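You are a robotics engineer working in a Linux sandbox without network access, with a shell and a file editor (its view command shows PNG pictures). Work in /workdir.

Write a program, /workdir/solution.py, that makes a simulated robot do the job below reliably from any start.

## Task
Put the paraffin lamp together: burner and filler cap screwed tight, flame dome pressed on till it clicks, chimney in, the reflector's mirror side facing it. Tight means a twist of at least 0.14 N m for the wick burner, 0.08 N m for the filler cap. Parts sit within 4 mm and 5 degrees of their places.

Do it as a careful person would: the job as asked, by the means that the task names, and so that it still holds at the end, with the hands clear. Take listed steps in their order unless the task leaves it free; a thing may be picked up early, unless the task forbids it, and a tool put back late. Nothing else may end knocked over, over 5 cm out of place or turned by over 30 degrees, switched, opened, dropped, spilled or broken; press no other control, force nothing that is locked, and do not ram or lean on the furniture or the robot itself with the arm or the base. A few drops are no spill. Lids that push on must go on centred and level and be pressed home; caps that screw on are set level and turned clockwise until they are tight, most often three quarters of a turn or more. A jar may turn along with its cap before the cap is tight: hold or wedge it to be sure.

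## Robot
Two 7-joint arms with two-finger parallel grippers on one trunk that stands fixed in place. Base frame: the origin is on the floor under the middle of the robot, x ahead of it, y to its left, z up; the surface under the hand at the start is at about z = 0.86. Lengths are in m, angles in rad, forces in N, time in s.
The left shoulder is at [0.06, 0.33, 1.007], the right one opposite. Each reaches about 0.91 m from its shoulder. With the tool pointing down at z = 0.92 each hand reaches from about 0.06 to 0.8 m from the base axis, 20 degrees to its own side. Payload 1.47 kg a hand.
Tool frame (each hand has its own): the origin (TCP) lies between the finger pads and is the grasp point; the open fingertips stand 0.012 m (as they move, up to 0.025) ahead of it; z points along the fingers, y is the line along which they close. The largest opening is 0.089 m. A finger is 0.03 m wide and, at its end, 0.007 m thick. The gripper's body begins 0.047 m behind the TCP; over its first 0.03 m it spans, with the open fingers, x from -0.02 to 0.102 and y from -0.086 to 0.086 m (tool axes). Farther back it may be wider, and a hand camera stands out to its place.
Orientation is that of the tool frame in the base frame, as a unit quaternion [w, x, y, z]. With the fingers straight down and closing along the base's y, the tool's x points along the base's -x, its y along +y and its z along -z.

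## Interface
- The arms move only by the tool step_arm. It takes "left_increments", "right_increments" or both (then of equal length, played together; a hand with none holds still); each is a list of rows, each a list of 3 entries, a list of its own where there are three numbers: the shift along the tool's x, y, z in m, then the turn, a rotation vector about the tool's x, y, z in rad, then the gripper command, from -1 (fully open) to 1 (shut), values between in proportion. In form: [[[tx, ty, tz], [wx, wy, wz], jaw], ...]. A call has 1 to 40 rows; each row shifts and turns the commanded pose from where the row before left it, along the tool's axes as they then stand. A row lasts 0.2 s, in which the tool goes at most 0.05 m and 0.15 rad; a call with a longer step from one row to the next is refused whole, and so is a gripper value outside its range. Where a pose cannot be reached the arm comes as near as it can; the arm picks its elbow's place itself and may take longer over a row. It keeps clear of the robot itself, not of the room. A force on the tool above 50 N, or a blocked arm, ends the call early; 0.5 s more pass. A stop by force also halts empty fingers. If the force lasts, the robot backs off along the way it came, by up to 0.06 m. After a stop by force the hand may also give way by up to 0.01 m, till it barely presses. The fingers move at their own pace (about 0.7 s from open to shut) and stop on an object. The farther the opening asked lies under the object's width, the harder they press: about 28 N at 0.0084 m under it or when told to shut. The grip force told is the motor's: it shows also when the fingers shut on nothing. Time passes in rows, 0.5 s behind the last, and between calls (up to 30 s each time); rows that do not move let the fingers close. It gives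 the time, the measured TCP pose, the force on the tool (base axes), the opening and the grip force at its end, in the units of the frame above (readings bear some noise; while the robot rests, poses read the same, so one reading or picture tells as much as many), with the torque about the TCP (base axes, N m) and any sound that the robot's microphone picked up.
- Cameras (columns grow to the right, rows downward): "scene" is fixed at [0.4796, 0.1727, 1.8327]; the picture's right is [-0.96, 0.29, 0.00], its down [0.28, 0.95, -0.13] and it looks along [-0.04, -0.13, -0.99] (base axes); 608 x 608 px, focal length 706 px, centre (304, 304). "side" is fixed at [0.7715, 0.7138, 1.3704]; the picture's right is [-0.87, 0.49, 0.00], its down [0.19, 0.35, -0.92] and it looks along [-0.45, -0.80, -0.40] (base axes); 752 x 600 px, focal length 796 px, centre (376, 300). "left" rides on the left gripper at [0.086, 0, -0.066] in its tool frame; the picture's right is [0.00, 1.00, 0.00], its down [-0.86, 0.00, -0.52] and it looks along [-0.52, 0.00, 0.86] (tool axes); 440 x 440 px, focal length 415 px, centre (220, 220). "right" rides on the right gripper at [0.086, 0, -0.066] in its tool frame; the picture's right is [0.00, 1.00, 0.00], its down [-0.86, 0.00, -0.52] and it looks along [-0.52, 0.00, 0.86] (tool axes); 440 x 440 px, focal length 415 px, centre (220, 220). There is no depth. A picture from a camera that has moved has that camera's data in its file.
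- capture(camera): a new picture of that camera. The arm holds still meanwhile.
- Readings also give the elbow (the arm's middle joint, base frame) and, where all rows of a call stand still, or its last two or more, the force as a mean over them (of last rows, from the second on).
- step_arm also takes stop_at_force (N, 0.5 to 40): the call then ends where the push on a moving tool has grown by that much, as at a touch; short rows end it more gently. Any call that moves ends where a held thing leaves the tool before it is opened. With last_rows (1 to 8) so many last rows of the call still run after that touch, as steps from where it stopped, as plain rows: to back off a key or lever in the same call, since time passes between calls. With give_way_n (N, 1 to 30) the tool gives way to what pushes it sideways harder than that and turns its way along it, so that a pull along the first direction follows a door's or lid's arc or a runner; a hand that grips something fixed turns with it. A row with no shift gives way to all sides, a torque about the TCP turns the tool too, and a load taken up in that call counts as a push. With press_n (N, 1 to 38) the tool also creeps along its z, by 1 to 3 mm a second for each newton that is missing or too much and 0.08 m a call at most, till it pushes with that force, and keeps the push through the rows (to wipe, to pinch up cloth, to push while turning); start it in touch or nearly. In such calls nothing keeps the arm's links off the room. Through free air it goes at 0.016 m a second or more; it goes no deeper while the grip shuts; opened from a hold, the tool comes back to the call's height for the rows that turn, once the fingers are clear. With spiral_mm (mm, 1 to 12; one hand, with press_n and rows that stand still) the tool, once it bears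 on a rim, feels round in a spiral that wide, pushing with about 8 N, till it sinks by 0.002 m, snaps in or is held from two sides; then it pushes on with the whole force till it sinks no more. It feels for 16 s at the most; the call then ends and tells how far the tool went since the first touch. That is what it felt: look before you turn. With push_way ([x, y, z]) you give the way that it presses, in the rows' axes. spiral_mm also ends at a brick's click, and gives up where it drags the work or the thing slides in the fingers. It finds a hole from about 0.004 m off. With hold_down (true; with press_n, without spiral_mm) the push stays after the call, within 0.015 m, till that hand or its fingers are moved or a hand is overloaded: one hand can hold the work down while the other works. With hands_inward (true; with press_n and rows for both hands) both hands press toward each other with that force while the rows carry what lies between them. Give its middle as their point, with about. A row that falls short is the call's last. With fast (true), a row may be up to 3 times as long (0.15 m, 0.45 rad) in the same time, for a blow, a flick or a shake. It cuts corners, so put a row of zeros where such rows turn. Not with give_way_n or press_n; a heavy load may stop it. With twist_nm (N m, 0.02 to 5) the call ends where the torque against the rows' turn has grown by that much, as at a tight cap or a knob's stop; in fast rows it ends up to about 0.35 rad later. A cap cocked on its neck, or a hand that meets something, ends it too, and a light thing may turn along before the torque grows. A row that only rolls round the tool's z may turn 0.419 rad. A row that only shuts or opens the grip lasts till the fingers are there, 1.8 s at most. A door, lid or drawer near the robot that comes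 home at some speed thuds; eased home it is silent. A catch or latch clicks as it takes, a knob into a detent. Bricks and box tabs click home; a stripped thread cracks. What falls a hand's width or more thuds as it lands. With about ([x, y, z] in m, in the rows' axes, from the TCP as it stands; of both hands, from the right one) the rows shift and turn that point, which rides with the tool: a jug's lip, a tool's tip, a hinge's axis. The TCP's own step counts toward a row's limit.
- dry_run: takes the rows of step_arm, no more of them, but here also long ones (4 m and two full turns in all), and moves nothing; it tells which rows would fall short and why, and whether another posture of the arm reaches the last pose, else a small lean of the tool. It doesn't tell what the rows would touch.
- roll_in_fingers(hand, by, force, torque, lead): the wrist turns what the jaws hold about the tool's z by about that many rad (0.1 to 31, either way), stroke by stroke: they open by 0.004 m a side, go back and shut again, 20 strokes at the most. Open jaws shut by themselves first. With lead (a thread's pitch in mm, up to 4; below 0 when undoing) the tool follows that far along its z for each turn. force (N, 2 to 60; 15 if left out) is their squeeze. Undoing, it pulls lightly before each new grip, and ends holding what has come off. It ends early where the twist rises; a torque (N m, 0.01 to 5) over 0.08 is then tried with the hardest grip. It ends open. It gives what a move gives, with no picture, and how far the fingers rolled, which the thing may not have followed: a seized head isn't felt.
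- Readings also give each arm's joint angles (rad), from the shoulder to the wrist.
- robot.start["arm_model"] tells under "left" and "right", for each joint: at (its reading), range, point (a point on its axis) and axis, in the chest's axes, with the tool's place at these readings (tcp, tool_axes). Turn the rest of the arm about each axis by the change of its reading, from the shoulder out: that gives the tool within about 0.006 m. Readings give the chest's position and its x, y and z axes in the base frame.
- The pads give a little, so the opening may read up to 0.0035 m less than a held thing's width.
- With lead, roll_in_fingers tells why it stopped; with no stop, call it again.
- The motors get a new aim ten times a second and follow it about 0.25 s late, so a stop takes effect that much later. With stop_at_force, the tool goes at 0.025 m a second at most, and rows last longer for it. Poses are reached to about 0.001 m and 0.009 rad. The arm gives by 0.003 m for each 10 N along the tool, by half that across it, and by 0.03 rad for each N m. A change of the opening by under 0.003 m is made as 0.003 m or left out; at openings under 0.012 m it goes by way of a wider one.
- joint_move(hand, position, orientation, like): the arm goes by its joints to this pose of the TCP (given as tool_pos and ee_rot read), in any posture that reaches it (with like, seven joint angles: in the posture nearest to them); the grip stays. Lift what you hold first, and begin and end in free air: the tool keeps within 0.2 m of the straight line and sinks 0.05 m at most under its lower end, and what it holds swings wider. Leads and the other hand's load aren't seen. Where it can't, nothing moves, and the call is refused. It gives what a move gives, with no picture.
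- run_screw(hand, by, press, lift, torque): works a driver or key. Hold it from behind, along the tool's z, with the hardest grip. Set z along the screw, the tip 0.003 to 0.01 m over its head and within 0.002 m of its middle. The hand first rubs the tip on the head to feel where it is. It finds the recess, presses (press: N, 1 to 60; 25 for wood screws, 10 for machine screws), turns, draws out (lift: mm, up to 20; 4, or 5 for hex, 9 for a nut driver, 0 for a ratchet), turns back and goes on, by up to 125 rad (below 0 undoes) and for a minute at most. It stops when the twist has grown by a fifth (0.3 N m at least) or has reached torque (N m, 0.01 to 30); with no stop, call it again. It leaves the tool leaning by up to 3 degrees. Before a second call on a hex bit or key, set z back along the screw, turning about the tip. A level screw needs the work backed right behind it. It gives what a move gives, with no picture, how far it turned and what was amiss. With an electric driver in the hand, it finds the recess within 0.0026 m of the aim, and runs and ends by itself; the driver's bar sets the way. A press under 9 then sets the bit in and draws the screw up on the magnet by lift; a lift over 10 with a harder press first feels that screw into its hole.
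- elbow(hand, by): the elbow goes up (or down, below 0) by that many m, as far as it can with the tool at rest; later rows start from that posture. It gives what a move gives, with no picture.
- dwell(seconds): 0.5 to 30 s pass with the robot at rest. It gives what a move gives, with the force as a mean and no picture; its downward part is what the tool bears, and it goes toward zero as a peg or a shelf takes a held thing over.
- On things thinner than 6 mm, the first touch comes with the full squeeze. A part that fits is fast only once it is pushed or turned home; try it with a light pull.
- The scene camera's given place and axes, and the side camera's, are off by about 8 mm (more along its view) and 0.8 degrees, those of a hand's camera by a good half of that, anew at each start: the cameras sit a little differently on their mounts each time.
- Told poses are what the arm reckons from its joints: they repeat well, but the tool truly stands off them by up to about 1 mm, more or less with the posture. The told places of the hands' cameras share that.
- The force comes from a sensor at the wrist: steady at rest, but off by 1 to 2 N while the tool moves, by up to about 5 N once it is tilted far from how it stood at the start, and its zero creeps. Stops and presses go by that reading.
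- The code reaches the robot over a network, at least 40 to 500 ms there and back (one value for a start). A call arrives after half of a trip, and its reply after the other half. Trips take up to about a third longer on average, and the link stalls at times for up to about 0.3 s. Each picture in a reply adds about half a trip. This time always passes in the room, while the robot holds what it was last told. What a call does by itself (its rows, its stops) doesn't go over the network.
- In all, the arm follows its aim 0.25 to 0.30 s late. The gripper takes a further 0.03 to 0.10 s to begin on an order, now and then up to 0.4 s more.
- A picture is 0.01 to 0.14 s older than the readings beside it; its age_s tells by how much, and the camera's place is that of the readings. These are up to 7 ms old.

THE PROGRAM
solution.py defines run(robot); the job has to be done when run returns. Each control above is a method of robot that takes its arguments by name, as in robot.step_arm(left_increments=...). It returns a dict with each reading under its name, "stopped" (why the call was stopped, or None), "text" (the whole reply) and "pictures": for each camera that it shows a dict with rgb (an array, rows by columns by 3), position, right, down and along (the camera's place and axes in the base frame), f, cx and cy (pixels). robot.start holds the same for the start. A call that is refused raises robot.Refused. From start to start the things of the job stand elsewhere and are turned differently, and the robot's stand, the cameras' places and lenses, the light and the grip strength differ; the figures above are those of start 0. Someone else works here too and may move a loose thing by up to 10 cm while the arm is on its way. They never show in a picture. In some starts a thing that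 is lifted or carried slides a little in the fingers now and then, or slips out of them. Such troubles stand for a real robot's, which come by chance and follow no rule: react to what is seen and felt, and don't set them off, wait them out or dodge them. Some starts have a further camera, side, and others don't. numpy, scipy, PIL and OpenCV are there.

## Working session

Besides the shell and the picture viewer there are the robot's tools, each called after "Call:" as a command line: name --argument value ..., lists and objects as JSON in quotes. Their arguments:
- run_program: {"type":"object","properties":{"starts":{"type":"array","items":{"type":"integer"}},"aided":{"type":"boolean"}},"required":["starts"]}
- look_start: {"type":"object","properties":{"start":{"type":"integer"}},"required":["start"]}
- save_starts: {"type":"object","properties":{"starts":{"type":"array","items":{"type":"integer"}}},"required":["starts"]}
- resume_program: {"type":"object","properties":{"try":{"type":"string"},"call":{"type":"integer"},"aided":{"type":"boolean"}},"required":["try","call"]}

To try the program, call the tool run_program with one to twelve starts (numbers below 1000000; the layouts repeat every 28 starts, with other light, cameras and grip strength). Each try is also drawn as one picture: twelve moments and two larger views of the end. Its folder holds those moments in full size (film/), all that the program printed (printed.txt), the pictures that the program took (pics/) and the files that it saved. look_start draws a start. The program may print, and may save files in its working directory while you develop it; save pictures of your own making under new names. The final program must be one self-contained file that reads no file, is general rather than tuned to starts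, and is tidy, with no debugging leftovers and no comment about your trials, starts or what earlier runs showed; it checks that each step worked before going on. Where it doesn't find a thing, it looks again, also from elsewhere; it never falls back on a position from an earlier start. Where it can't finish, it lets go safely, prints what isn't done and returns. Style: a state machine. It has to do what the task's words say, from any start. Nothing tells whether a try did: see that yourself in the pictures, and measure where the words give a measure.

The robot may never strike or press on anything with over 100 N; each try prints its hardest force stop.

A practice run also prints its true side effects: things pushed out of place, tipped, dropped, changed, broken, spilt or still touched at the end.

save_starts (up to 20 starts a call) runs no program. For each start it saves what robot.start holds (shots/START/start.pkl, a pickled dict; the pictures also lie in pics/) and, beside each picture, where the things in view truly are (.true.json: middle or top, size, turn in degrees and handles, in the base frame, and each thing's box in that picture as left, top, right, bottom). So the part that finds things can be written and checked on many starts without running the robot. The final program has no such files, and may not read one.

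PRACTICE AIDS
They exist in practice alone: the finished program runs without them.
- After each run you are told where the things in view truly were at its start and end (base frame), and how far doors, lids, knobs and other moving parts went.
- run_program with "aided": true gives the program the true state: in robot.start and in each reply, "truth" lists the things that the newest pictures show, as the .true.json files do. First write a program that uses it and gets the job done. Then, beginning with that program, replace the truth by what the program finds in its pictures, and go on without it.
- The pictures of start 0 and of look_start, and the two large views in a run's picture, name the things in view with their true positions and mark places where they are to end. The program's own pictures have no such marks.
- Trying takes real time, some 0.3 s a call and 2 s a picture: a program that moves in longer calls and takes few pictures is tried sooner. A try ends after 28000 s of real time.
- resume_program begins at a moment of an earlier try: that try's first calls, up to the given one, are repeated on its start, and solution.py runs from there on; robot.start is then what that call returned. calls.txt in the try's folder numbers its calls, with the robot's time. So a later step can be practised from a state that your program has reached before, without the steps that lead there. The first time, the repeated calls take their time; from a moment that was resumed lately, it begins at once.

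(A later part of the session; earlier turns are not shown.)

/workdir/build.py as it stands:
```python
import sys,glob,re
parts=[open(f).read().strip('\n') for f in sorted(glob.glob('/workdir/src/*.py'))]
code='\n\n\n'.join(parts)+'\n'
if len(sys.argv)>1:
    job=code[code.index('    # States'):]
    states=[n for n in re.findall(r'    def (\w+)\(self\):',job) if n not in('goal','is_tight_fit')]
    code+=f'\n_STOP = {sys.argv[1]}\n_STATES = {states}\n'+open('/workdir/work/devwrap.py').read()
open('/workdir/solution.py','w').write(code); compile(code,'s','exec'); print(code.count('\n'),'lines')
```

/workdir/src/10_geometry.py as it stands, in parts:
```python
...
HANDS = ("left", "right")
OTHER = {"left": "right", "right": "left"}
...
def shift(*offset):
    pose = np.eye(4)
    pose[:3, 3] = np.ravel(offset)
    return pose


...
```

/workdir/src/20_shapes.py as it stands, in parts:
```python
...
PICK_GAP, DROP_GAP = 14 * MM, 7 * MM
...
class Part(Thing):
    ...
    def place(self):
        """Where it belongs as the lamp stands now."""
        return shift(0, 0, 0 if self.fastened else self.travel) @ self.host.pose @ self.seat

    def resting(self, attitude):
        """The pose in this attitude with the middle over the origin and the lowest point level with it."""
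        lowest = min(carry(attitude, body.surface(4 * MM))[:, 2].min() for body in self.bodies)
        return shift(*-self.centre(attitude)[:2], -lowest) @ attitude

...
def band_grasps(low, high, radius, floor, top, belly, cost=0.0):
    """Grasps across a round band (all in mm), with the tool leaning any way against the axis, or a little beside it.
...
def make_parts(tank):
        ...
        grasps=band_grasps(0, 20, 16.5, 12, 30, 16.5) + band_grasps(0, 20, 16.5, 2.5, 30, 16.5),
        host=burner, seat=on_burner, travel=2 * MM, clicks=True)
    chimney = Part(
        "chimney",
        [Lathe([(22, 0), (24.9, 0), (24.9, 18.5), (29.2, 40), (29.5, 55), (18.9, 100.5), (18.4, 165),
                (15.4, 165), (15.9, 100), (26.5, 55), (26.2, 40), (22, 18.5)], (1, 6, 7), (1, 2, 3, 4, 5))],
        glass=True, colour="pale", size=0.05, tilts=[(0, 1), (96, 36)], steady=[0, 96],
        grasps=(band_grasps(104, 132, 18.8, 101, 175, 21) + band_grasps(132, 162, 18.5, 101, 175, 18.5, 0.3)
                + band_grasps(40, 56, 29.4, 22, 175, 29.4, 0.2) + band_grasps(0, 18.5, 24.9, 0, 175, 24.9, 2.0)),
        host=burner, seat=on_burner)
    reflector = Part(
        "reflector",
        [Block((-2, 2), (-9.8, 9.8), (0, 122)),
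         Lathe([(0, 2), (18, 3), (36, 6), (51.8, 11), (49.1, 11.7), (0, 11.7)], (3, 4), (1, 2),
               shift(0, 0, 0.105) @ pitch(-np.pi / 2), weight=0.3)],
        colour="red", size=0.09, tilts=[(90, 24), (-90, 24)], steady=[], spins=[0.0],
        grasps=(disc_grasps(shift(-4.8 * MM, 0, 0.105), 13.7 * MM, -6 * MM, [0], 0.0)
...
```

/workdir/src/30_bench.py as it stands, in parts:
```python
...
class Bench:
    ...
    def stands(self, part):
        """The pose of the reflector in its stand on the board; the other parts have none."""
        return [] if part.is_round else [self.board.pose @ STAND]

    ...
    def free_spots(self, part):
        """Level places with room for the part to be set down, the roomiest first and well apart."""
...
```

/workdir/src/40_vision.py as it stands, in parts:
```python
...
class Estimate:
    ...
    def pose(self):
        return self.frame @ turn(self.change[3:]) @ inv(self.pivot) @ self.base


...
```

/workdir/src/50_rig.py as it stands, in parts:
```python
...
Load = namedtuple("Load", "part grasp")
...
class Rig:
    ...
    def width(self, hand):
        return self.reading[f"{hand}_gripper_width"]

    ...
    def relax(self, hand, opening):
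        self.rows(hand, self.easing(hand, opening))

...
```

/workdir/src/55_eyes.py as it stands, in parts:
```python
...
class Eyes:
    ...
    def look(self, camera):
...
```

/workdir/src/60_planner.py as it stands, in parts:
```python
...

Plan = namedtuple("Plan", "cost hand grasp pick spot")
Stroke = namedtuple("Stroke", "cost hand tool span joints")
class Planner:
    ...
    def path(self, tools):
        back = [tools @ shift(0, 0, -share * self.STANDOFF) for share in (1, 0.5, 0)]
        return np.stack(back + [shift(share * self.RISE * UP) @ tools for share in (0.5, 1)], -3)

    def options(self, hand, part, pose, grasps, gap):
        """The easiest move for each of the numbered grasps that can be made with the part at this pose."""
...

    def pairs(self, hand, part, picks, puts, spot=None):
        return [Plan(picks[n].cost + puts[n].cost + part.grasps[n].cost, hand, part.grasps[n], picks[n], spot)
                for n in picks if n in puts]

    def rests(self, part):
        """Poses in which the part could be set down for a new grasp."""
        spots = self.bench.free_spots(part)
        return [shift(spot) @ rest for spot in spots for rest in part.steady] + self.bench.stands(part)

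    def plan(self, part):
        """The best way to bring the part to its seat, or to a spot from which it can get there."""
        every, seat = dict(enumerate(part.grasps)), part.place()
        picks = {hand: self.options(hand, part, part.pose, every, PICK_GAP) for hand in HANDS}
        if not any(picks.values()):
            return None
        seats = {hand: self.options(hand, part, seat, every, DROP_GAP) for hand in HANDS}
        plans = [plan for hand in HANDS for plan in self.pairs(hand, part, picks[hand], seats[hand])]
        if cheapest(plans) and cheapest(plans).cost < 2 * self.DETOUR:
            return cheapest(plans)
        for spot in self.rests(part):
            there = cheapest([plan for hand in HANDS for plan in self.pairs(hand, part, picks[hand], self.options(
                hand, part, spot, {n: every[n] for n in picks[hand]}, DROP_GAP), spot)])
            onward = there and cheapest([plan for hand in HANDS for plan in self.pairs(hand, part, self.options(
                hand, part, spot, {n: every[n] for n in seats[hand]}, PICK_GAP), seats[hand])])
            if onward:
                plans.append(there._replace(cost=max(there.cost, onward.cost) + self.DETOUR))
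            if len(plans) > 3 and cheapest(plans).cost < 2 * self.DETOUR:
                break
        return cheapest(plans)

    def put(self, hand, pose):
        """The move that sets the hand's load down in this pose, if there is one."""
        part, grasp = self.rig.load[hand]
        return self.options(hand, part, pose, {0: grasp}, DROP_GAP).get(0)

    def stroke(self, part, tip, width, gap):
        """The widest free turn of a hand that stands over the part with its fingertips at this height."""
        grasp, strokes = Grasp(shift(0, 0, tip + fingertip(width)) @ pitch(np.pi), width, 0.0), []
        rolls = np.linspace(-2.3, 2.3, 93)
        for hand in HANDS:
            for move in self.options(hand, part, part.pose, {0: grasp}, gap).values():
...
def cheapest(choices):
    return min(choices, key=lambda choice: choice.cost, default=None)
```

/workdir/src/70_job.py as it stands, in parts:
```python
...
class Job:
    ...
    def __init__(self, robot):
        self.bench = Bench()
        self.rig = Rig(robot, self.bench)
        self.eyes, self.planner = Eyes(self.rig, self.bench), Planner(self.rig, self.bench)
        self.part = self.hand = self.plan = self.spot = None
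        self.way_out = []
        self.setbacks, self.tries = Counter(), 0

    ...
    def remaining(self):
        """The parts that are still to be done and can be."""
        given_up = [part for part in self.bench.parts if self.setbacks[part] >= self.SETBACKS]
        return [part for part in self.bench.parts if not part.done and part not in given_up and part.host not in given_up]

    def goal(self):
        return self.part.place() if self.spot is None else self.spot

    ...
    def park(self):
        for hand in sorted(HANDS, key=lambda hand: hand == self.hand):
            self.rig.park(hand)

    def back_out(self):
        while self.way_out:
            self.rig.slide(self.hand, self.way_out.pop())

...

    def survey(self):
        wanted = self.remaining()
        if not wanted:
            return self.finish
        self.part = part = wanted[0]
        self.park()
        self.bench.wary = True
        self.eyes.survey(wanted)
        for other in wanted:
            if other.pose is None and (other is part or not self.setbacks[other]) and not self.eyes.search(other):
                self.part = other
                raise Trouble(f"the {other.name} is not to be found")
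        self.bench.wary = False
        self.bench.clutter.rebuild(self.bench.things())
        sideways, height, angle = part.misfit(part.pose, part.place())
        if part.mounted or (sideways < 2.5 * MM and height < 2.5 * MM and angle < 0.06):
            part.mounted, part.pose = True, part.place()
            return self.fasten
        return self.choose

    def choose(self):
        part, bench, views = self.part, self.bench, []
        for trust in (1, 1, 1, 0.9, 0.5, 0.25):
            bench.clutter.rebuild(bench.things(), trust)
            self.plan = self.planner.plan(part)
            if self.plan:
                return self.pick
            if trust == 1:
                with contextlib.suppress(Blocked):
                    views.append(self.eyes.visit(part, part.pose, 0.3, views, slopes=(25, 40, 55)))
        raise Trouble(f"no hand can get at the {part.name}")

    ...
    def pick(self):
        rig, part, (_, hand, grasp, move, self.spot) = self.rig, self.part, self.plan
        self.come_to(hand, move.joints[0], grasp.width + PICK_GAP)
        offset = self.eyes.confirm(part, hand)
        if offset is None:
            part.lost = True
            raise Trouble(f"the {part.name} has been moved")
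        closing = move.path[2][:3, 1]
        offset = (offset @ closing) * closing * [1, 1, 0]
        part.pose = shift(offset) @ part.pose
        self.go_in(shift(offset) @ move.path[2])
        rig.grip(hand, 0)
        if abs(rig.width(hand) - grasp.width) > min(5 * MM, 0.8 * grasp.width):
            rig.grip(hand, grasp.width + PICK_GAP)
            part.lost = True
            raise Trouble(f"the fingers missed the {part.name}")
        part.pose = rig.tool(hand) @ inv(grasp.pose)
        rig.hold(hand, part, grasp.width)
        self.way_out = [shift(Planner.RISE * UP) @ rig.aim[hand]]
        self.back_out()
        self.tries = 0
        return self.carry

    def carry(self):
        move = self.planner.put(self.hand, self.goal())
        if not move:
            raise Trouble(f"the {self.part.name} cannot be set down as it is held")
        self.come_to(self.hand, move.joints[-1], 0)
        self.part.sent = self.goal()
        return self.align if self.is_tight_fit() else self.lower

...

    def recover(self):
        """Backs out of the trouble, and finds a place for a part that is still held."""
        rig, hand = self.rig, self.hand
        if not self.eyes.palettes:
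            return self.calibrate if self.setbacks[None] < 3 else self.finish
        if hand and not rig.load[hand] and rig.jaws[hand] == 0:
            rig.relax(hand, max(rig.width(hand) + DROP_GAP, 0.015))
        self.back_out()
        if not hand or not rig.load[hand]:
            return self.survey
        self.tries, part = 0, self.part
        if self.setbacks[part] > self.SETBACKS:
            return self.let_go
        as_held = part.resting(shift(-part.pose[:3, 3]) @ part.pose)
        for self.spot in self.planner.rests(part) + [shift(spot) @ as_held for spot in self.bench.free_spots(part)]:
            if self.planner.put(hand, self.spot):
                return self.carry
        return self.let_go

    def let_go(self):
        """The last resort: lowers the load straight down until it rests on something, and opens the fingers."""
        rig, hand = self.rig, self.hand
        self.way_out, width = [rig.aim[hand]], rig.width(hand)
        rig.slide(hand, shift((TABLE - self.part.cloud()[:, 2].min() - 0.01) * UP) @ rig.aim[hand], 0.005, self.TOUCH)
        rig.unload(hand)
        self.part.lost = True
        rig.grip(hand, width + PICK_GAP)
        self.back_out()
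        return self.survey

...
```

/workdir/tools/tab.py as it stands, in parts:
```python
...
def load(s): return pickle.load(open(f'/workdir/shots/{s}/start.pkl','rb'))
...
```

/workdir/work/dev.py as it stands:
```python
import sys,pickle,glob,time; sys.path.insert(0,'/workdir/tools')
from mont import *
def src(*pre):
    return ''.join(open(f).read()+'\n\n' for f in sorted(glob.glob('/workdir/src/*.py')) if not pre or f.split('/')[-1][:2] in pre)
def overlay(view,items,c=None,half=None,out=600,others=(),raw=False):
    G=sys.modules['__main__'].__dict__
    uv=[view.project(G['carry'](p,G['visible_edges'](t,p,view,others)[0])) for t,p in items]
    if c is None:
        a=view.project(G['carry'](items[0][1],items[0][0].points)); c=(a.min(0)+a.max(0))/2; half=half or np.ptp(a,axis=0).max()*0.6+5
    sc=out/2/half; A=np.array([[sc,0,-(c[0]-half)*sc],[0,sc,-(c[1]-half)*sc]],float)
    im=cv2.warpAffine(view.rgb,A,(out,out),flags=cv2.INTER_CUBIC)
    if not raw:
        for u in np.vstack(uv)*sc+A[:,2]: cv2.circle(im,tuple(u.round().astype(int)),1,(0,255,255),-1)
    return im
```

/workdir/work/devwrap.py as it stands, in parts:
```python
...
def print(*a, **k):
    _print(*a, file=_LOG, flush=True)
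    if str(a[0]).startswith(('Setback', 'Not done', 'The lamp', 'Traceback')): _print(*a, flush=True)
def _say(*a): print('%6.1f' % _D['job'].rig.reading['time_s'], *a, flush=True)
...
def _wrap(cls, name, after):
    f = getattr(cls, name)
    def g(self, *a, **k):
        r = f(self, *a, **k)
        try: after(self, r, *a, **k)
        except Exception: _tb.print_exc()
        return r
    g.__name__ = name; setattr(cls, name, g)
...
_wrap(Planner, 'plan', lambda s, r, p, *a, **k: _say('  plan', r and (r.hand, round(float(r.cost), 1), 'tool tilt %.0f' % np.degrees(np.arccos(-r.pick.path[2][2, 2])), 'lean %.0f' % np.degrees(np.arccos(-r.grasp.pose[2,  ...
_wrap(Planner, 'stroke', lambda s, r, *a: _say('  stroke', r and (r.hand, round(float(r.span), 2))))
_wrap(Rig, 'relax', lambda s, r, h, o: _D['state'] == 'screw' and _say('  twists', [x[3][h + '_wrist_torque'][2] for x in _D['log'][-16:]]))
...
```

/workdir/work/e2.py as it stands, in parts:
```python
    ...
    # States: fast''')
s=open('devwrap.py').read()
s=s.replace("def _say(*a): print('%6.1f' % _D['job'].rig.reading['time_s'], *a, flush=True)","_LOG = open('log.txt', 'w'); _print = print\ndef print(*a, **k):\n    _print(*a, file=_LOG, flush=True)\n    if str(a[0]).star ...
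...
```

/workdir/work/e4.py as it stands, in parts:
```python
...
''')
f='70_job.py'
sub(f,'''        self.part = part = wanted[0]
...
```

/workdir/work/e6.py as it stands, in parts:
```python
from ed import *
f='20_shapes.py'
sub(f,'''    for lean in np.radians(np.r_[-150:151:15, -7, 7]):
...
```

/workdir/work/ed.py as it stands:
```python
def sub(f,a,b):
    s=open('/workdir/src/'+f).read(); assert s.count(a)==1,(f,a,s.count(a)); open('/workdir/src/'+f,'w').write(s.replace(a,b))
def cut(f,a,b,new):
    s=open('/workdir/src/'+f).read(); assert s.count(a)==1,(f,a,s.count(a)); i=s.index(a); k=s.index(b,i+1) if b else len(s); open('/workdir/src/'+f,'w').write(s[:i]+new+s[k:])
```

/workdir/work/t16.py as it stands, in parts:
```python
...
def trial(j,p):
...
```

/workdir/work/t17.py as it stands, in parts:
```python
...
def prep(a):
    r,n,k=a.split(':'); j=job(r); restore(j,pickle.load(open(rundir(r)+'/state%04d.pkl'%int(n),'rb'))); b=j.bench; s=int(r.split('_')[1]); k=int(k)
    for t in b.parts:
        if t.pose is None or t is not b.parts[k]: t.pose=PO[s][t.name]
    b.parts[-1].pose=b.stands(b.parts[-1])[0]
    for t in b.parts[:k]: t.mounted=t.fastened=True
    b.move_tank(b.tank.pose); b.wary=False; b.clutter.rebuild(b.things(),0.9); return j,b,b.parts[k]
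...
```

```bash
cd /workdir/work && cat > e7.py <<'EOF'
from ed import *
f='20_shapes.py'
sub(f,"band_grasps(0, 18.5, 24.9, 0, 175, 24.9, 2.0)","band_grasps(0, 8, 24.9, 0, 175, 24.9, 2.0)")
f='60_planner.py'
sub(f,'"cost hand grasp pick spot"','"cost hand part grasp pick spot"')
cut(f,"    def pairs(self","    def put(self",'''    def pairs(self, hand, part, picks, puts, spot=None):
        return [Plan(picks[n].cost + puts[n].cost + part.grasps[n].cost, hand, part, part.grasps[n], picks[n], spot)
                for n in picks if n in puts]

    def picks(self, hand, part):
        return {} if self.rig.load[hand] else self.options(hand, part, part.pose, dict(enumerate(part.grasps)), PICK_GAP)

    def rests(self, part):
        """Poses in which the part could be set down for a new grasp."""
        spots = self.bench.free_spots(part)
        return [shift(spot) @ rest for spot in spots for rest in part.steady] + self.bench.stands(part)

    def plan(self, part):
        """The best way to bring the part to its seat, or to a spot from which it can get there.

        The seat takes both hands, one of them to look.
        """
        every, picks = dict(enumerate(part.grasps)), {hand: self.picks(hand, part) for hand in HANDS}
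        if not any(picks.values()):
            return None
        seats = {hand: self.options(hand, part, part.place(), every, DROP_GAP) for hand in HANDS}
        plans = [plan for hand in HANDS if not self.rig.load[OTHER[hand]]
                 for plan in self.pairs(hand, part, picks[hand], seats[hand])]
        if cheapest(plans) and cheapest(plans).cost < 2 * self.DETOUR:
            return cheapest(plans)
        for spot in self.rests(part):
            there = cheapest([plan for hand in HANDS for plan in self.pairs(hand, part, picks[hand], self.options(
                hand, part, spot, {n: every[n] for n in picks[hand]}, DROP_GAP), spot)])
            onward = there and cheapest([plan for hand in HANDS for plan in self.pairs(hand, part, self.options(
                hand, part, spot, {n: every[n] for n in seats[hand]}, PICK_GAP), seats[hand])])
            if onward:
                plans.append(there._replace(cost=max(there.cost, onward.cost) + self.DETOUR))
            if len(plans) > 3 and cheapest(plans).cost < 2 * self.DETOUR:
                break
        return cheapest(plans)

    def clearing(self, part):
        """A way for one hand to lift a neighbour out of the way, so that the other hand can get at the part."""
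        plans = []
        for other, hand in itertools.product(self.bench.parts, HANDS):
            if other is not part and other.pose is not None and not other.mounted and not any(self.rig.load.values()):
                other.held = True
                freed = self.picks(OTHER[hand], part)
                other.held = False
                picks = self.picks(hand, other) if freed else {}
                plans += self.pairs(hand, other, picks, picks)
        return cheapest(plans)

''')
f='70_job.py'
sub(f,"self.part = self.hand = self.plan = self.spot = None","self.part = self.hand = self.plan = self.spot = self.blocked = None")
sub(f,'''    def survey(self):
        wanted = self.remaining()
''','''    def survey(self):
        if any(self.rig.load.values()):
            return self.set_down
        wanted = self.remaining()
''')
sub(f,"for trust in (1, 1, 1, 0.9, 0.5, 0.25):","for trust in (1, 1, 1, 0.9, 0.5):")
sub(f,'''            self.plan = self.planner.plan(part)
            if self.plan:
                return self.pick
            if trust == 1:
''','''            self.plan = self.planner.plan(part) or (self.planner.clearing(part) if trust < 1 else None)
            if self.plan:
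                self.blocked = None if self.plan.part is part else part
                return self.pick
            if trust == 1 and not any(self.rig.load.values()):
''')
sub(f,'''        rig, part, (_, hand, grasp, move, self.spot) = self.rig, self.part, self.plan
''','''        rig, (_, hand, part, grasp, move, self.spot) = self.rig, self.plan
''')
sub(f,'''        self.tries = 0
        return self.carry

    def carry''','''        self.tries = 0
        return self.carry if part is self.part else self.hold_aside

    def hold_aside(self):
        """Keeps a neighbour out of the way while the other hand fetches the part."""
        self.rig.park(self.hand)
        return self.choose

    def carry''')
sub(f,"self.part = self.hand = self.plan = self.spot = self.blocked = None","self.part = self.hand = self.plan = self.spot = None")
sub(f,"                self.blocked = None if self.plan.part is part else part\n","")
cut(f,"    def recover(self):","    def let_go",'''    def recover(self):
        """Takes the hand back out of the trouble."""
        rig, hand = self.rig, self.hand
        if not self.eyes.palettes:
            return self.calibrate if self.setbacks[None] < 3 else self.finish
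        if hand and not rig.load[hand] and rig.jaws[hand] == 0:
            rig.relax(hand, max(rig.width(hand) + DROP_GAP, 0.015))
        self.back_out()
        return self.survey

    def set_down(self):
        """Finds a place for a part that is still held."""
        self.hand = hand = self.hand if self.rig.load[self.hand] else OTHER[self.hand]
        self.part = part = self.rig.load[hand].part
        if self.setbacks[part] > self.SETBACKS:
            return self.let_go
        self.tries, as_held = 0, part.resting(shift(-part.pose[:3, 3]) @ part.pose)
        for self.spot in self.planner.rests(part) + [shift(spot) @ as_held for spot in self.bench.free_spots(part)]:
            if self.planner.put(hand, self.spot):
                return self.carry
        return self.let_go

''')
sub(f,'''        self.part.sent = self.goal()
''','''        self.part.sent = self.goal()
''')
s=open('devwrap.py').read()
s=s.replace("_wrap(Planner, 'stroke'","_wrap(Planner, 'clearing', lambda s, r, p: _say('  clearing', r and (r.hand, r.part.name, round(float(r.cost), 1))))\n_wrap(Planner, 'stroke'")
open('devwrap.py','w').write(s)
EOF
python e7.py; cat > t19.py <<'EOF'
from t17 import *
j,b,p=prep('016_27:154:1'); t0=time.time(); P=j.planner.clearing(p); print(P.hand,P.part.name,P.cost,time.time()-t0)
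P.part.held=True; j.rig.load[P.hand]=Load(P.part,P.grasp); Q=j.planner.plan(p); print(Q.hand,Q.cost,Q.spot,Q.pick.path[2])
j,b,p=prep('016_31:130:3'); trial(j,p)
EOF
python t19.py; sed -n '/def park(self):/,/def go_in/p' ../src/70_job.py
```

```text
right reflector 0.7260823781549137 0.7282390594482422
left 5.322221474234303 [[ 1.    0.    0.    0.36]
 [ 0.    1.    0.   -0.14]
 [ 0.    0.    1.    0.86]
 [ 0.    0.    0.    1.  ]] [[ 0.9599 -0.1555  0.2332  0.6877]
 [-0.1466 -0.9877 -0.0551  0.1117]
 [ 0.2389  0.0187 -0.9709  0.9069]
 [ 0.      0.      0.      1.    ]]
    chimney trust 0.9 right cost 6.9 (1.6 2.0) z [ 0.72 -0.09 -0.69] at [ 0.738 -0.049  0.903] w 0.05 [0.46 0.32 0.9 ] 6.7 s
    chimney trust 1 left cost 1.0 (0.4 0.2) z [ 0.   -0.36 -0.93] at [0.46  0.369 0.899] w 0.059  3.4 s
    def park(self):
        for hand in sorted(HANDS, key=lambda hand: hand == self.hand):
            self.rig.park(hand)

    def back_out(self):
        while self.way_out:
            self.rig.slide(self.hand, self.way_out.pop())

    def come_to(self, hand, posture, opening):
        self.hand = hand
        self.rig.come_to(hand, posture, opening)

    def go_in(self, tool):
```

```bash
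cd /workdir && python build.py "{}" && cp -r src work/bak/src5 && cd work && OMP_NUM_THREADS=1 python fake.py | tail -3
```

```text
2001 lines
right 2 [ 0.653 -0.271 -0.707] [ 0.653 -0.271  0.707] 0.32 [ 0.906  0.146 -0.046  1.5   -0.225  1.422 -1.864] 0.6
right 1 [-0.16  -0.066 -0.985] [-0.91  -0.377  0.174] 0.32 [ 0.64   0.07  -0.018  1.594 -0.09   1.12   0.253] 0.5
right 2 [-0.5    0.5   -0.707] [-0.707 -0.707 -0.   ] 0.42 [-0.228  0.615  0.199  0.975  0.801  1.677 -0.571] 0.3
```

Call:
run_program --starts '[18,27,31,9,15,16,17,19,20,22]' --aided true

```text
start 18: the program ran to its end; ended at 1206 s after 666 calls; force stops 0; side effects: none; picture: runs/017_start18/film.png
truly, at the start (base frame, m): lamp chimney middle [0.829, 0.314, 0.889], turned -81.0 degrees; lamp reflector middle [0.645, 0.23, 0.95], turned -90.0 degrees; filler cap middle [0.438, -0.091, 0.874], turned 0.0 degrees; wick burner middle [0.622, -0.184, 0.889], turned 176.0 degrees; flame dome middle [0.446, -0.15, 0.881], turned 66.0 degrees; coffee caddy middle [0.615, 0.62, 0.903], turned -90.0 degrees; lamp tank middle [0.547, 0.075, 0.913], turned -90.0 degrees
truly, at the end (base frame, m): lamp chimney middle [0.829, 0.314, 0.889], turned -81.0 degrees; lamp reflector middle [0.602, 0.074, 1.004], turned -90.0 degrees; filler cap middle [0.438, -0.091, 0.874], turned 0.0 degrees; wick burner middle [0.808, -0.256, 0.885], turned 153.0 degrees; flame dome middle [0.445, -0.149, 0.88], turned 65.0 degrees
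truly, parts that move: nut cracker lever turns from -75 (shut) to 4 (open) degrees: -75 at the start, -75 to -75 on the way, -75 at the end; filter tap turns from 0 (shut) to 90 (open) degrees: 0 at the start, 0 to 0 on the way, 0 at the end; soda maker head turns from 0 (shut) to 80 (open) degrees: 80 at the start, 80 to 80 on the way, 80 at the end; pressing cup slides from 0 (shut) to 82 (open) mm: -0 at the start, -0 to -0 on the way, -0 at the end; gas button slides from 0 (shut) to 5 (open) mm: -0 at the start, -0 to -0 on the way, -0 at the end
Setback: the wick burner slipped out.
Setback: no hand can get at the wick burner.
Setback: no hand can get at the wick burner.
Setback: no hand can get at the wick burner.
Setback: no hand can get at the wick burner.
Setback: no hand can get at the wick burner.
Setback: no hand can get at the wick burner.
Setback: no hand can get at the filler cap.
Setback: no hand can get at the filler cap.
Setback: no hand can get at the filler cap.
Setback: no hand can get at the filler cap.
Setback: no hand can get at the filler cap.
Setback: no hand can get at the filler cap.
Setback: no hand can get at the filler cap.
Not done: wick burner, filler cap, flame dome, chimney.

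start 27: the program ran to its end; ended at 1000 s after 499 calls; force stops 0; side effects: none; picture: runs/017_start27/film.png
truly, at the start (base frame, m): lamp chimney middle [0.529, 0.109, 0.954], turned -166.0 degrees; lamp reflector middle [0.645, 0.13, 0.95], turned -90.0 degrees; filler cap middle [0.685, 0.112, 0.881], turned 66.0 degrees; wick burner middle [0.531, -0.215, 0.898], turned -15.0 degrees; flame dome middle [0.691, -0.225, 0.887], turned -57.0 degrees; coffee caddy middle [0.615, 0.52, 0.903], turned -90.0 degrees; lamp tank middle [0.547, -0.025, 0.913], turned -90.0 degrees; lamp board middle [0.572, -0.025, 0.88], turned -90.0 degrees
truly, at the end (base frame, m): lamp chimney middle [0.549, -0.025, 1.04], turned 114.0 degrees; lamp reflector middle [0.603, -0.026, 1.004], turned -91.0 degrees; filler cap middle [0.547, -0.083, 0.936], turned 79.0 degrees; wick burner middle [0.546, -0.027, 0.954], turned -57.0 degrees; flame dome middle [0.548, -0.025, 0.973], turned 83.0 degrees
truly, parts that move: nut cracker lever turns from -75 (shut) to 4 (open) degrees: -75 at the start, -75 to -75 on the way, -75 at the end; pressing cup slides from 0 (shut) to 82 (open) mm: -0 at the start, -0 to -0 on the way, -0 at the end; soda maker head turns from 0 (shut) to 80 (open) degrees: 80 at the start, 80 to 80 on the way, 80 at the end; gas button slides from 0 (shut) to 5 (open) mm: -0 at the start, -0 to -0 on the way, -0 at the end
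Setback: the left arm refused a move.
The lamp is together.

start 31: the program ran to its end; ended at 975 s after 455 calls; force stops 0; side effects: none; picture: runs/017_start31/film.png
truly, at the start (base frame, m): lamp chimney middle [0.818, -0.021, 0.886], turned 115.0 degrees; lamp reflector middle [0.645, 0.23, 0.95], turned -90.0 degrees; filler cap middle [0.691, -0.062, 0.881], turned 111.0 degrees; wick burner middle [0.545, -0.17, 0.892], turned 141.0 degrees; flame dome middle [0.642, -0.227, 0.877], turned 167.0 degrees; water jug middle [0.632, -0.53, 0.935], turned 60.0 degrees; lamp tank middle [0.547, 0.075, 0.913], turned -90.0 degrees; wiping cloth middle [0.543, -0.383, 0.863], its own corners [[0.465, -0.299, 0.866], [0.46, -0.456, 0.863], [0.617, -0.464, 0.865], [0.622, -0.306, 0.863]], 100% lying open; lamp board middle [0.572, 0.075, 0.88], turned -90.0 degrees
truly, at the end (base frame, m): lamp chimney middle [0.549, 0.073, 1.04], turned 150.0 degrees; lamp reflector middle [0.604, 0.072, 1.004], turned -90.0 degrees; filler cap middle [0.548, 0.015, 0.936], turned 17.0 degrees; wick burner middle [0.546, 0.073, 0.954], turned -89.0 degrees; flame dome middle [0.549, 0.073, 0.973], turned 0.0 degrees
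truly, parts that move: nut cracker lever turns from -75 (shut) to 4 (open) degrees: -75 at the start, -75 to -75 on the way, -75 at the end; filter tap turns from 0 (shut) to 90 (open) degrees: 0 at the start, 0 to 0 on the way, 0 at the end; soda maker head turns from 0 (shut) to 80 (open) degrees: 80 at the start, 80 to 80 on the way, 80 at the end
The lamp is together.

start 9: the program ran to its end; ended at 1061 s after 497 calls; force stops 0; side effects: none; picture: runs/017_start9/film.png
truly, at the start (base frame, m): lamp chimney middle [0.46, 0.382, 0.887], turned 2.0 degrees; lamp reflector middle [0.645, 0.18, 0.95], turned -90.0 degrees; filler cap middle [0.623, -0.242, 0.869], turned -83.0 degrees; wick burner middle [0.484, -0.154, 0.898], turned -99.0 degrees; flame dome middle [0.682, -0.179, 0.887], turned 2.0 degrees; lamp tank middle [0.547, 0.025, 0.913], turned -90.0 degrees; water jug middle [0.632, -0.58, 0.935], turned 60.0 degrees; lamp board middle [0.572, 0.025, 0.88], turned -90.0 degrees; wiping cloth middle [0.543, -0.433, 0.863], its own corners [[0.465, -0.349, 0.866], [0.46, -0.506, 0.863], [0.617, -0.514, 0.865], [0.622, -0.356, 0.863]], 100% lying open
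truly, at the end (base frame, m): lamp chimney middle [0.549, 0.026, 1.04], turned -102.0 degrees; lamp reflector middle [0.604, 0.024, 1.004], turned -90.0 degrees; filler cap middle [0.549, -0.033, 0.936], turned 61.0 degrees; wick burner middle [0.547, 0.024, 0.954], turned -79.0 degrees; flame dome middle [0.549, 0.025, 0.973], turned 16.0 degrees
truly, parts that move: nut cracker lever turns from -75 (shut) to 4 (open) degrees: -75 at the start, -75 to -75 on the way, -75 at the end; filter tap turns from 0 (shut) to 90 (open) degrees: 0 at the start, 0 to 0 on the way, 0 at the end; soda maker head turns from 0 (shut) to 80 (open) degrees: 80 at the start, 80 to 80 on the way, 80 at the end; gas button slides from 0 (shut) to 5 (open) mm: -0 at the start, -0 to -0 on the way, -0 at the end; pressing cup slides from 0 (shut) to 82 (open) mm: -0 at the start, -0 to -0 on the way, -0 at the end
Setback: the chimney has been moved.
Setback: the chimney slipped out.
The lamp is together.

start 15: the program ran to its end; ended at 948 s after 394 calls; force stops 0; side effects: none; picture: runs/017_start15/film.png
truly, at the start (base frame, m): lamp chimney middle [0.273, 0.188, 0.887], turned -73.0 degrees; lamp reflector middle [0.595, 0.18, 0.95], turned -90.0 degrees; filler cap middle [0.546, 0.216, 0.881], turned 78.0 degrees; wick burner middle [0.661, -0.05, 0.893], turned -102.0 degrees; flame dome middle [0.498, -0.192, 0.887], turned 74.0 degrees; lamp tank middle [0.497, 0.025, 0.913], turned -90.0 degrees; lamp board middle [0.522, 0.025, 0.88], turned -90.0 degrees; soda bottle middle [0.76, -0.15, 0.96], turned -90.0 degrees
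truly, at the end (base frame, m): lamp chimney middle [0.497, 0.023, 1.04], turned 7.0 degrees; lamp reflector middle [0.553, 0.022, 1.004], turned -91.0 degrees; filler cap middle [0.497, -0.035, 0.936], turned -16.0 degrees; wick burner middle [0.495, 0.022, 0.954], turned -75.0 degrees; flame dome middle [0.498, 0.023, 0.973], turned 159.0 degrees
truly, parts that move: nut cracker lever turns from -75 (shut) to 4 (open) degrees: -75 at the start, -75 to -75 on the way, -75 at the end; pressing cup slides from 0 (shut) to 82 (open) mm: -0 at the start, -0 to -0 on the way, -0 at the end; filter tap turns from 0 (shut) to 90 (open) degrees: 0 at the start, 0 to 0 on the way, 0 at the end; soda maker head turns from 0 (shut) to 80 (open) degrees: 80 at the start, 80 to 80 on the way, 80 at the end
The lamp is together.

start 16: the program ran to its end; ended at 1047 s after 434 calls; force stops 0; side effects: none; picture: runs/017_start16/film.png
truly, at the start (base frame, m): lamp chimney middle [0.512, 0.123, 0.954], turned -38.0 degrees; lamp reflector middle [0.695, 0.13, 0.95], turned -90.0 degrees; filler cap middle [0.545, -0.292, 0.869], turned -12.0 degrees; wick burner middle [0.73, -0.201, 0.898], turned -145.0 degrees; flame dome middle [0.483, 0.007, 0.875], turned -75.0 degrees; coffee caddy middle [0.665, 0.52, 0.903], turned -90.0 degrees; lamp tank middle [0.597, -0.025, 0.913], turned -90.0 degrees
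truly, at the end (base frame, m): lamp chimney middle [0.599, -0.024, 1.04], turned -12.0 degrees; lamp reflector middle [0.654, -0.026, 1.004], turned -91.0 degrees; filler cap middle [0.598, -0.083, 0.937], turned -164.0 degrees; wick burner middle [0.597, -0.023, 0.954], turned -147.0 degrees; flame dome middle [0.599, -0.025, 0.973], turned 133.0 degrees
truly, parts that move: nut cracker lever turns from -75 (shut) to 4 (open) degrees: -75 at the start, -75 to -75 on the way, -75 at the end; filter tap turns from 0 (shut) to 90 (open) degrees: 0 at the start, 0 to 0 on the way, 0 at the end; middle table drawer slides from 0 (shut) to 312 (open) mm: 0 at the start, 0 to 0 on the way, 0 at the end; left table drawer slides from 0 (shut) to 312 (open) mm: 0 at the start, 0 to 0 on the way, 0 at the end; pressing cup slides from 0 (shut) to 82 (open) mm: -0 at the start, -0 to -0 on the way, -0 at the end
Setback: the filler cap has been moved.
The lamp is together.

start 17: the program ran to its end; ended at 828 s after 389 calls; force stops 0; side effects: none; picture: runs/017_start17/film.png
truly, at the start (base frame, m): lamp chimney middle [0.565, 0.277, 0.954], turned -177.0 degrees; lamp reflector middle [0.645, 0.28, 0.95], turned -90.0 degrees; filler cap middle [0.671, 0.142, 0.881], turned 76.0 degrees; wick burner middle [0.542, -0.09, 0.898], turned 68.0 degrees; flame dome middle [0.709, 0.059, 0.881], turned -170.0 degrees; lamp tank middle [0.547, 0.125, 0.913], turned -90.0 degrees; lamp board middle [0.572, 0.125, 0.88], turned -90.0 degrees; coffee caddy middle [0.615, 0.67, 0.903], turned -90.0 degrees
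truly, at the end (base frame, m): lamp chimney middle [0.548, 0.124, 1.04], turned 133.0 degrees; lamp reflector middle [0.603, 0.122, 1.004], turned -91.0 degrees; filler cap middle [0.547, 0.065, 0.936], turned -17.0 degrees; wick burner middle [0.546, 0.125, 0.954], turned -129.0 degrees; flame dome middle [0.548, 0.123, 0.973], turned 175.0 degrees
truly, parts that move: nut cracker lever turns from -75 (shut) to 4 (open) degrees: -75 at the start, -75 to -75 on the way, -75 at the end; soda maker head turns from 0 (shut) to 80 (open) degrees: 80 at the start, 80 to 80 on the way, 80 at the end; gas button slides from 0 (shut) to 5 (open) mm: -0 at the start, -0 to -0 on the way, -0 at the end
The lamp is together.

start 19: the program ran to its end; ended at 904 s after 448 calls; force stops 0; side effects: none; picture: runs/017_start19/film.png
truly, at the start (base frame, m): lamp chimney middle [0.531, 0.169, 0.954], turned 6.0 degrees; lamp reflector middle [0.645, 0.13, 0.95], turned -90.0 degrees; filler cap middle [0.592, -0.258, 0.875], turned -104.0 degrees; wick burner middle [0.717, -0.139, 0.892], turned 6.0 degrees; flame dome middle [0.684, -0.205, 0.887], turned -78.0 degrees; lamp tank middle [0.547, -0.025, 0.913], turned -90.0 degrees; lamp board middle [0.572, -0.025, 0.88], turned -90.0 degrees
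truly, at the end (base frame, m): lamp chimney middle [0.549, -0.024, 1.04], turned -40.0 degrees; lamp reflector middle [0.604, -0.026, 1.004], turned -91.0 degrees; filler cap middle [0.547, -0.083, 0.936], turned 31.0 degrees; wick burner middle [0.55, -0.027, 0.954], turned 35.0 degrees; flame dome middle [0.548, -0.025, 0.973], turned 57.0 degrees
truly, parts that move: nut cracker lever turns from -75 (shut) to 4 (open) degrees: -75 at the start, -75 to -75 on the way, -75 at the end; pressing cup slides from 0 (shut) to 82 (open) mm: -0 at the start, -0 to -0 on the way, -0 at the end
Setback: no clear way for the left arm.
Setback: no clear way for the left arm.
Setback: no clear way for the left arm.
Setback: no clear way for the left arm.
The lamp is together.

start 20: the program ran to its end; ended at 902 s after 397 calls; force stops 0; side effects: none; picture: runs/017_start20/film.png
truly, at the start (base frame, m): lamp chimney middle [0.618, 0.204, 0.954], turned 105.0 degrees; lamp reflector middle [0.695, 0.23, 0.95], turned -90.0 degrees; filler cap middle [0.489, -0.05, 0.875], turned -103.0 degrees; wick burner middle [0.624, -0.168, 0.886], turned -97.0 degrees; flame dome middle [0.697, -0.108, 0.887], turned -113.0 degrees; lamp tank middle [0.597, 0.075, 0.913], turned -90.0 degrees
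truly, at the end (base frame, m): lamp chimney middle [0.599, 0.073, 1.04], turned 28.0 degrees; lamp reflector middle [0.654, 0.072, 1.004], turned -90.0 degrees; filler cap middle [0.598, 0.015, 0.936], turned -17.0 degrees; wick burner middle [0.6, 0.071, 0.954], turned 34.0 degrees; flame dome middle [0.599, 0.073, 0.973], turned -52.0 degrees
truly, parts that move: middle table drawer slides from 0 (shut) to 312 (open) mm: 0 at the start, 0 to 0 on the way, 0 at the end; nut cracker lever turns from -75 (shut) to 4 (open) degrees: -75 at the start, -75 to -75 on the way, -75 at the end; filter tap turns from 0 (shut) to 90 (open) degrees: 0 at the start, 0 to 0 on the way, 0 at the end; soda maker head turns from 0 (shut) to 80 (open) degrees: 80 at the start, 80 to 80 on the way, 80 at the end; right table drawer slides from 0 (shut) to 312 (open) mm: 0 at the start, 0 to 0 on the way, 0 at the end
The lamp is together.

start 22: the program ran to its end; ended at 876 s after 448 calls; force stops 0; side effects: none; picture: runs/017_start22/film.png
truly, at the start (base frame, m): lamp chimney middle [0.513, 0.318, 0.887], turned -4.0 degrees; lamp reflector middle [0.695, 0.13, 0.95], turned -90.0 degrees; filler cap middle [0.578, 0.084, 0.881], turned 167.0 degrees; wick burner middle [0.515, -0.213, 0.898], turned 40.0 degrees; flame dome middle [0.605, -0.23, 0.887], turned 70.0 degrees; lamp tank middle [0.597, -0.025, 0.913], turned -90.0 degrees; lamp board middle [0.622, -0.025, 0.88], turned -90.0 degrees
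truly, at the end (base frame, m): lamp chimney middle [0.598, -0.025, 1.04], turned -19.0 degrees; lamp reflector middle [0.653, -0.026, 1.004], turned -91.0 degrees; filler cap middle [0.597, -0.083, 0.936], turned 46.0 degrees; wick burner middle [0.597, -0.027, 0.954], turned -31.0 degrees; flame dome middle [0.598, -0.025, 0.973], turned 141.0 degrees
truly, parts that move: nut cracker lever turns from -75 (shut) to 4 (open) degrees: -75 at the start, -75 to -75 on the way, -75 at the end; pressing cup slides from 0 (shut) to 82 (open) mm: -0 at the start, -0 to -0 on the way, -0 at the end
Setback: the wick burner slipped out.
Setback: the fingers missed the filler cap.
The lamp is together.
```

```bash
cd /workdir; grep -v "stop: T\|twists\|SURVEY\|RECOVER" runs/017_start18/log.txt | sed -n '6,42p' | cut -c1-170; ls runs/017_start18/*.pkl | xargs -n1 basename | tr '\n' ' '
```

```text
  91.9   shows reflector True [(46, 0.57), (49, 0.44)] at [0.6453 0.2297 0.951 ] tilt 2.4 | err [ 0.3 -0.3  1. ] tt 2
 106.3   shows chimney True [(52, 0.59), (56, 0.6)] at [0.8283 0.3143 0.8903] tilt 88.9 | err [-0.7  0.3  1.3] tt 89
 120.9   shows wick burner False [(59, 0.3), (63, 0.29)] at [ 0.6402 -0.1686  0.8848] tilt 75.3 | err [18.2 15.4 -4.2] tt 75
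 130.3   shows wick burner True [(59, 0.57), (63, 0.37), (68, 0.64)] at [ 0.6221 -0.184   0.8869] tilt 73.9 | err [ 0.1 -0.  -2.1] tt 75
 144.3   shows flame dome True [(71, 0.54), (75, 0.59)] at [ 0.446  -0.1498  0.8808] tilt 27.3 | err [ 0.   0.2 -0.2] tt 26
 159.5   shows filler cap True [(79, 0.59), (83, 0.67)] at [ 0.4385 -0.091   0.8733] tilt 29.4 | err [ 0.5 -0.  -0.7] tt 30
 159.5 CHOOSE wick burner #83 (259 s real)
 159.5   plan None
 169.2   plan None
 175.5   plan None
 182.9   plan ('right', 1.4, 'tool tilt 1', 'lean 75', 0.0576, None)
 182.9 PICK wick burner #94 (295 s real)
 198.3   confirm #103 [ 0.8 -1.6 -0.1] at [ 0.6221 -0.184   0.8869] tilt 73.9 | err [ 0.1 -0.  -2.1] tt 75
 205.3   hold right 0.0564 part in tool [42.1  0.  23.2] [-0.966 -0.    -0.259]
 206.7 CARRY wick burner #107 (321 s real)
 209.2    #108 joint_move stop: stopped (right hand): the held thing left the tool; the commanded pose is now the measured one heard: None
Setback: the wick burner slipped out.
 216.3   gone filler cap 114
 232.8   shows wick burner True [(120, 0.75), (124, 0.66)] at [ 0.8162 -0.2426  0.8847] tilt 157.7 | err [ 2.2  1.4 -0.3] tt 158
 247.9   shows filler cap True [(128, 0.64), (132, 0.64)] at [ 0.4391 -0.0915  0.8729] tilt 29.3 | err [ 1.1 -0.5 -1.1] tt 30
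 247.9 CHOOSE wick burner #132 (403 s real)
 247.9   plan None
 256.6   plan None
 265.9   plan None
 271.1   plan None
 271.1   clearing None
 271.1   plan None
 271.1   clearing ('left', 'reflector', 0.3)
 271.1 PICK wick burner #146 (448 s real)
 285.3   confirm #153 [ 0.2  3.8 -0. ] at [0.6453 0.2297 0.951 ] tilt 2.4 | err [ 0.3 -0.3  1. ] tt 2
 291.4   hold left 0.0136 part in tool [ -0.   -4.8 124. ] [ 0. -0. -1.]
 292.8 HOLD_ASIDE wick burner #157 (485 s real)
 296.2 CHOOSE wick burner #159 (493 s real)
 296.2   plan None
 296.2   plan None
 296.2   plan None
 296.2   plan None
calls.pkl state0083.pkl state0132.pkl state0159.pkl state0205.pkl state0229.pkl state0261.pkl state0290.pkl state0323.pkl state0353.pkl state0385.pkl state0415.pkl state0447.pkl state0477.pkl state0512.pkl state0526.pkl state0542.pkl state0562.pkl state0577.pkl state0597.pkl state0612.pkl state0627.pkl state0666.pkl 
```

```bash
cd /workdir && grep -B5 -A3 "no clear way" runs/017_start19/log.txt | cut -c1-150 | head -40; grep -B8 -A4 "refused a move" runs/017_start27/log.txt | cut -c1-150; cat runs/017*/log.txt | grep -o "REFUSED.*" | sort | uniq -c; grep -B4 -A8 "slipped out" runs/017_start22/log.txt | cut -c1-170
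```

```text
 441.8 RELEASE filler cap #214 (716 s real)
 441.8   height 0.1 [-0.5 -0.1 -0.7]
 444.8 FASTEN filler cap #216 (720 s real)
 444.8 SCREW filler cap #216 (720 s real)
 444.8   stroke ('right', 0.9)
Setback: no clear way for the left arm.
 444.8 RECOVER filler cap #216 (724 s real)
 444.8 SURVEY filler cap #216 (724 s real)
Setback: no clear way for the left arm.
 444.8 RECOVER filler cap #216 (728 s real)
 444.8 SURVEY filler cap #216 (728 s real)
Setback: no clear way for the left arm.
 444.8 RECOVER filler cap #216 (731 s real)
 444.8 SURVEY filler cap #216 (731 s real)
Setback: no clear way for the left arm.
 444.8 RECOVER filler cap #216 (734 s real)
 444.8 SURVEY filler cap #216 (734 s real)
 467.5 FASTEN filler cap #223 (756 s real)
 782.0   height -1.4 [-0.5  0.8  1.1]
 785.1 FASTEN flame dome #382 (1321 s real)
 785.1 PRESS flame dome #382 (1321 s real)
 785.1   stroke ('right', 4.6)
 785.1    REFUSED joint_move it found no way there; nothing moved
 788.1    REFUSED joint_move it found no way there; nothing moved
 790.1    REFUSED joint_move it found no way there; nothing moved
 791.3    REFUSED joint_move it found no way there; nothing moved
Setback: the left arm refused a move.
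 791.3 RECOVER flame dome #385 (1329 s real)
 791.3 SURVEY flame dome #385 (1329 s real)
 803.8 FASTEN flame dome #393 (1343 s real)
 803.8 PRESS flame dome #393 (1343 s real)
      5 REFUSED joint_move it found no way there; nothing moved
 190.8   confirm #94 [-0.1 -1.1 -0.3] at [ 0.5132 -0.2108  0.8986] tilt 0.2 | err [-1.8  2.2  0.6] tt 0
 196.6   hold right 0.0571 part in tool [ 0.   0.  47.4] [-0.  0. -1.]
 198.1 CARRY wick burner #98 (295 s real)
 199.6    #99 joint_move stop: stopped (right hand): the held thing left the tool; the commanded pose is now the measured one heard: None
Setback: the wick burner slipped out.
 199.6 RECOVER wick burner #99 (297 s real)
 200.9 SURVEY wick burner #100 (298 s real)
 223.6   shows wick burner True [(109, 0.53), (113, 0.61)] at [ 0.5187 -0.1364  0.8987] tilt 74.4 | err [ 0.7  0.6 -3.3] tt 74
 223.6 CHOOSE wick burner #113 (328 s real)
 223.6   plan ('left', 1.5, 'tool tilt 31', 'lean 60', 0.0576, None)
 223.6 PICK wick burner #113 (330 s real)
 239.7   confirm #120 [-1.5  0.7  1.1] at [ 0.5187 -0.1364  0.8987] tilt 74.4 | err [ 0.7  0.6 -3.3] tt 74
 246.2   hold left 0.0571 part in tool [38.9  0.  32.2] [-0.866 -0.    -0.5  ]
```

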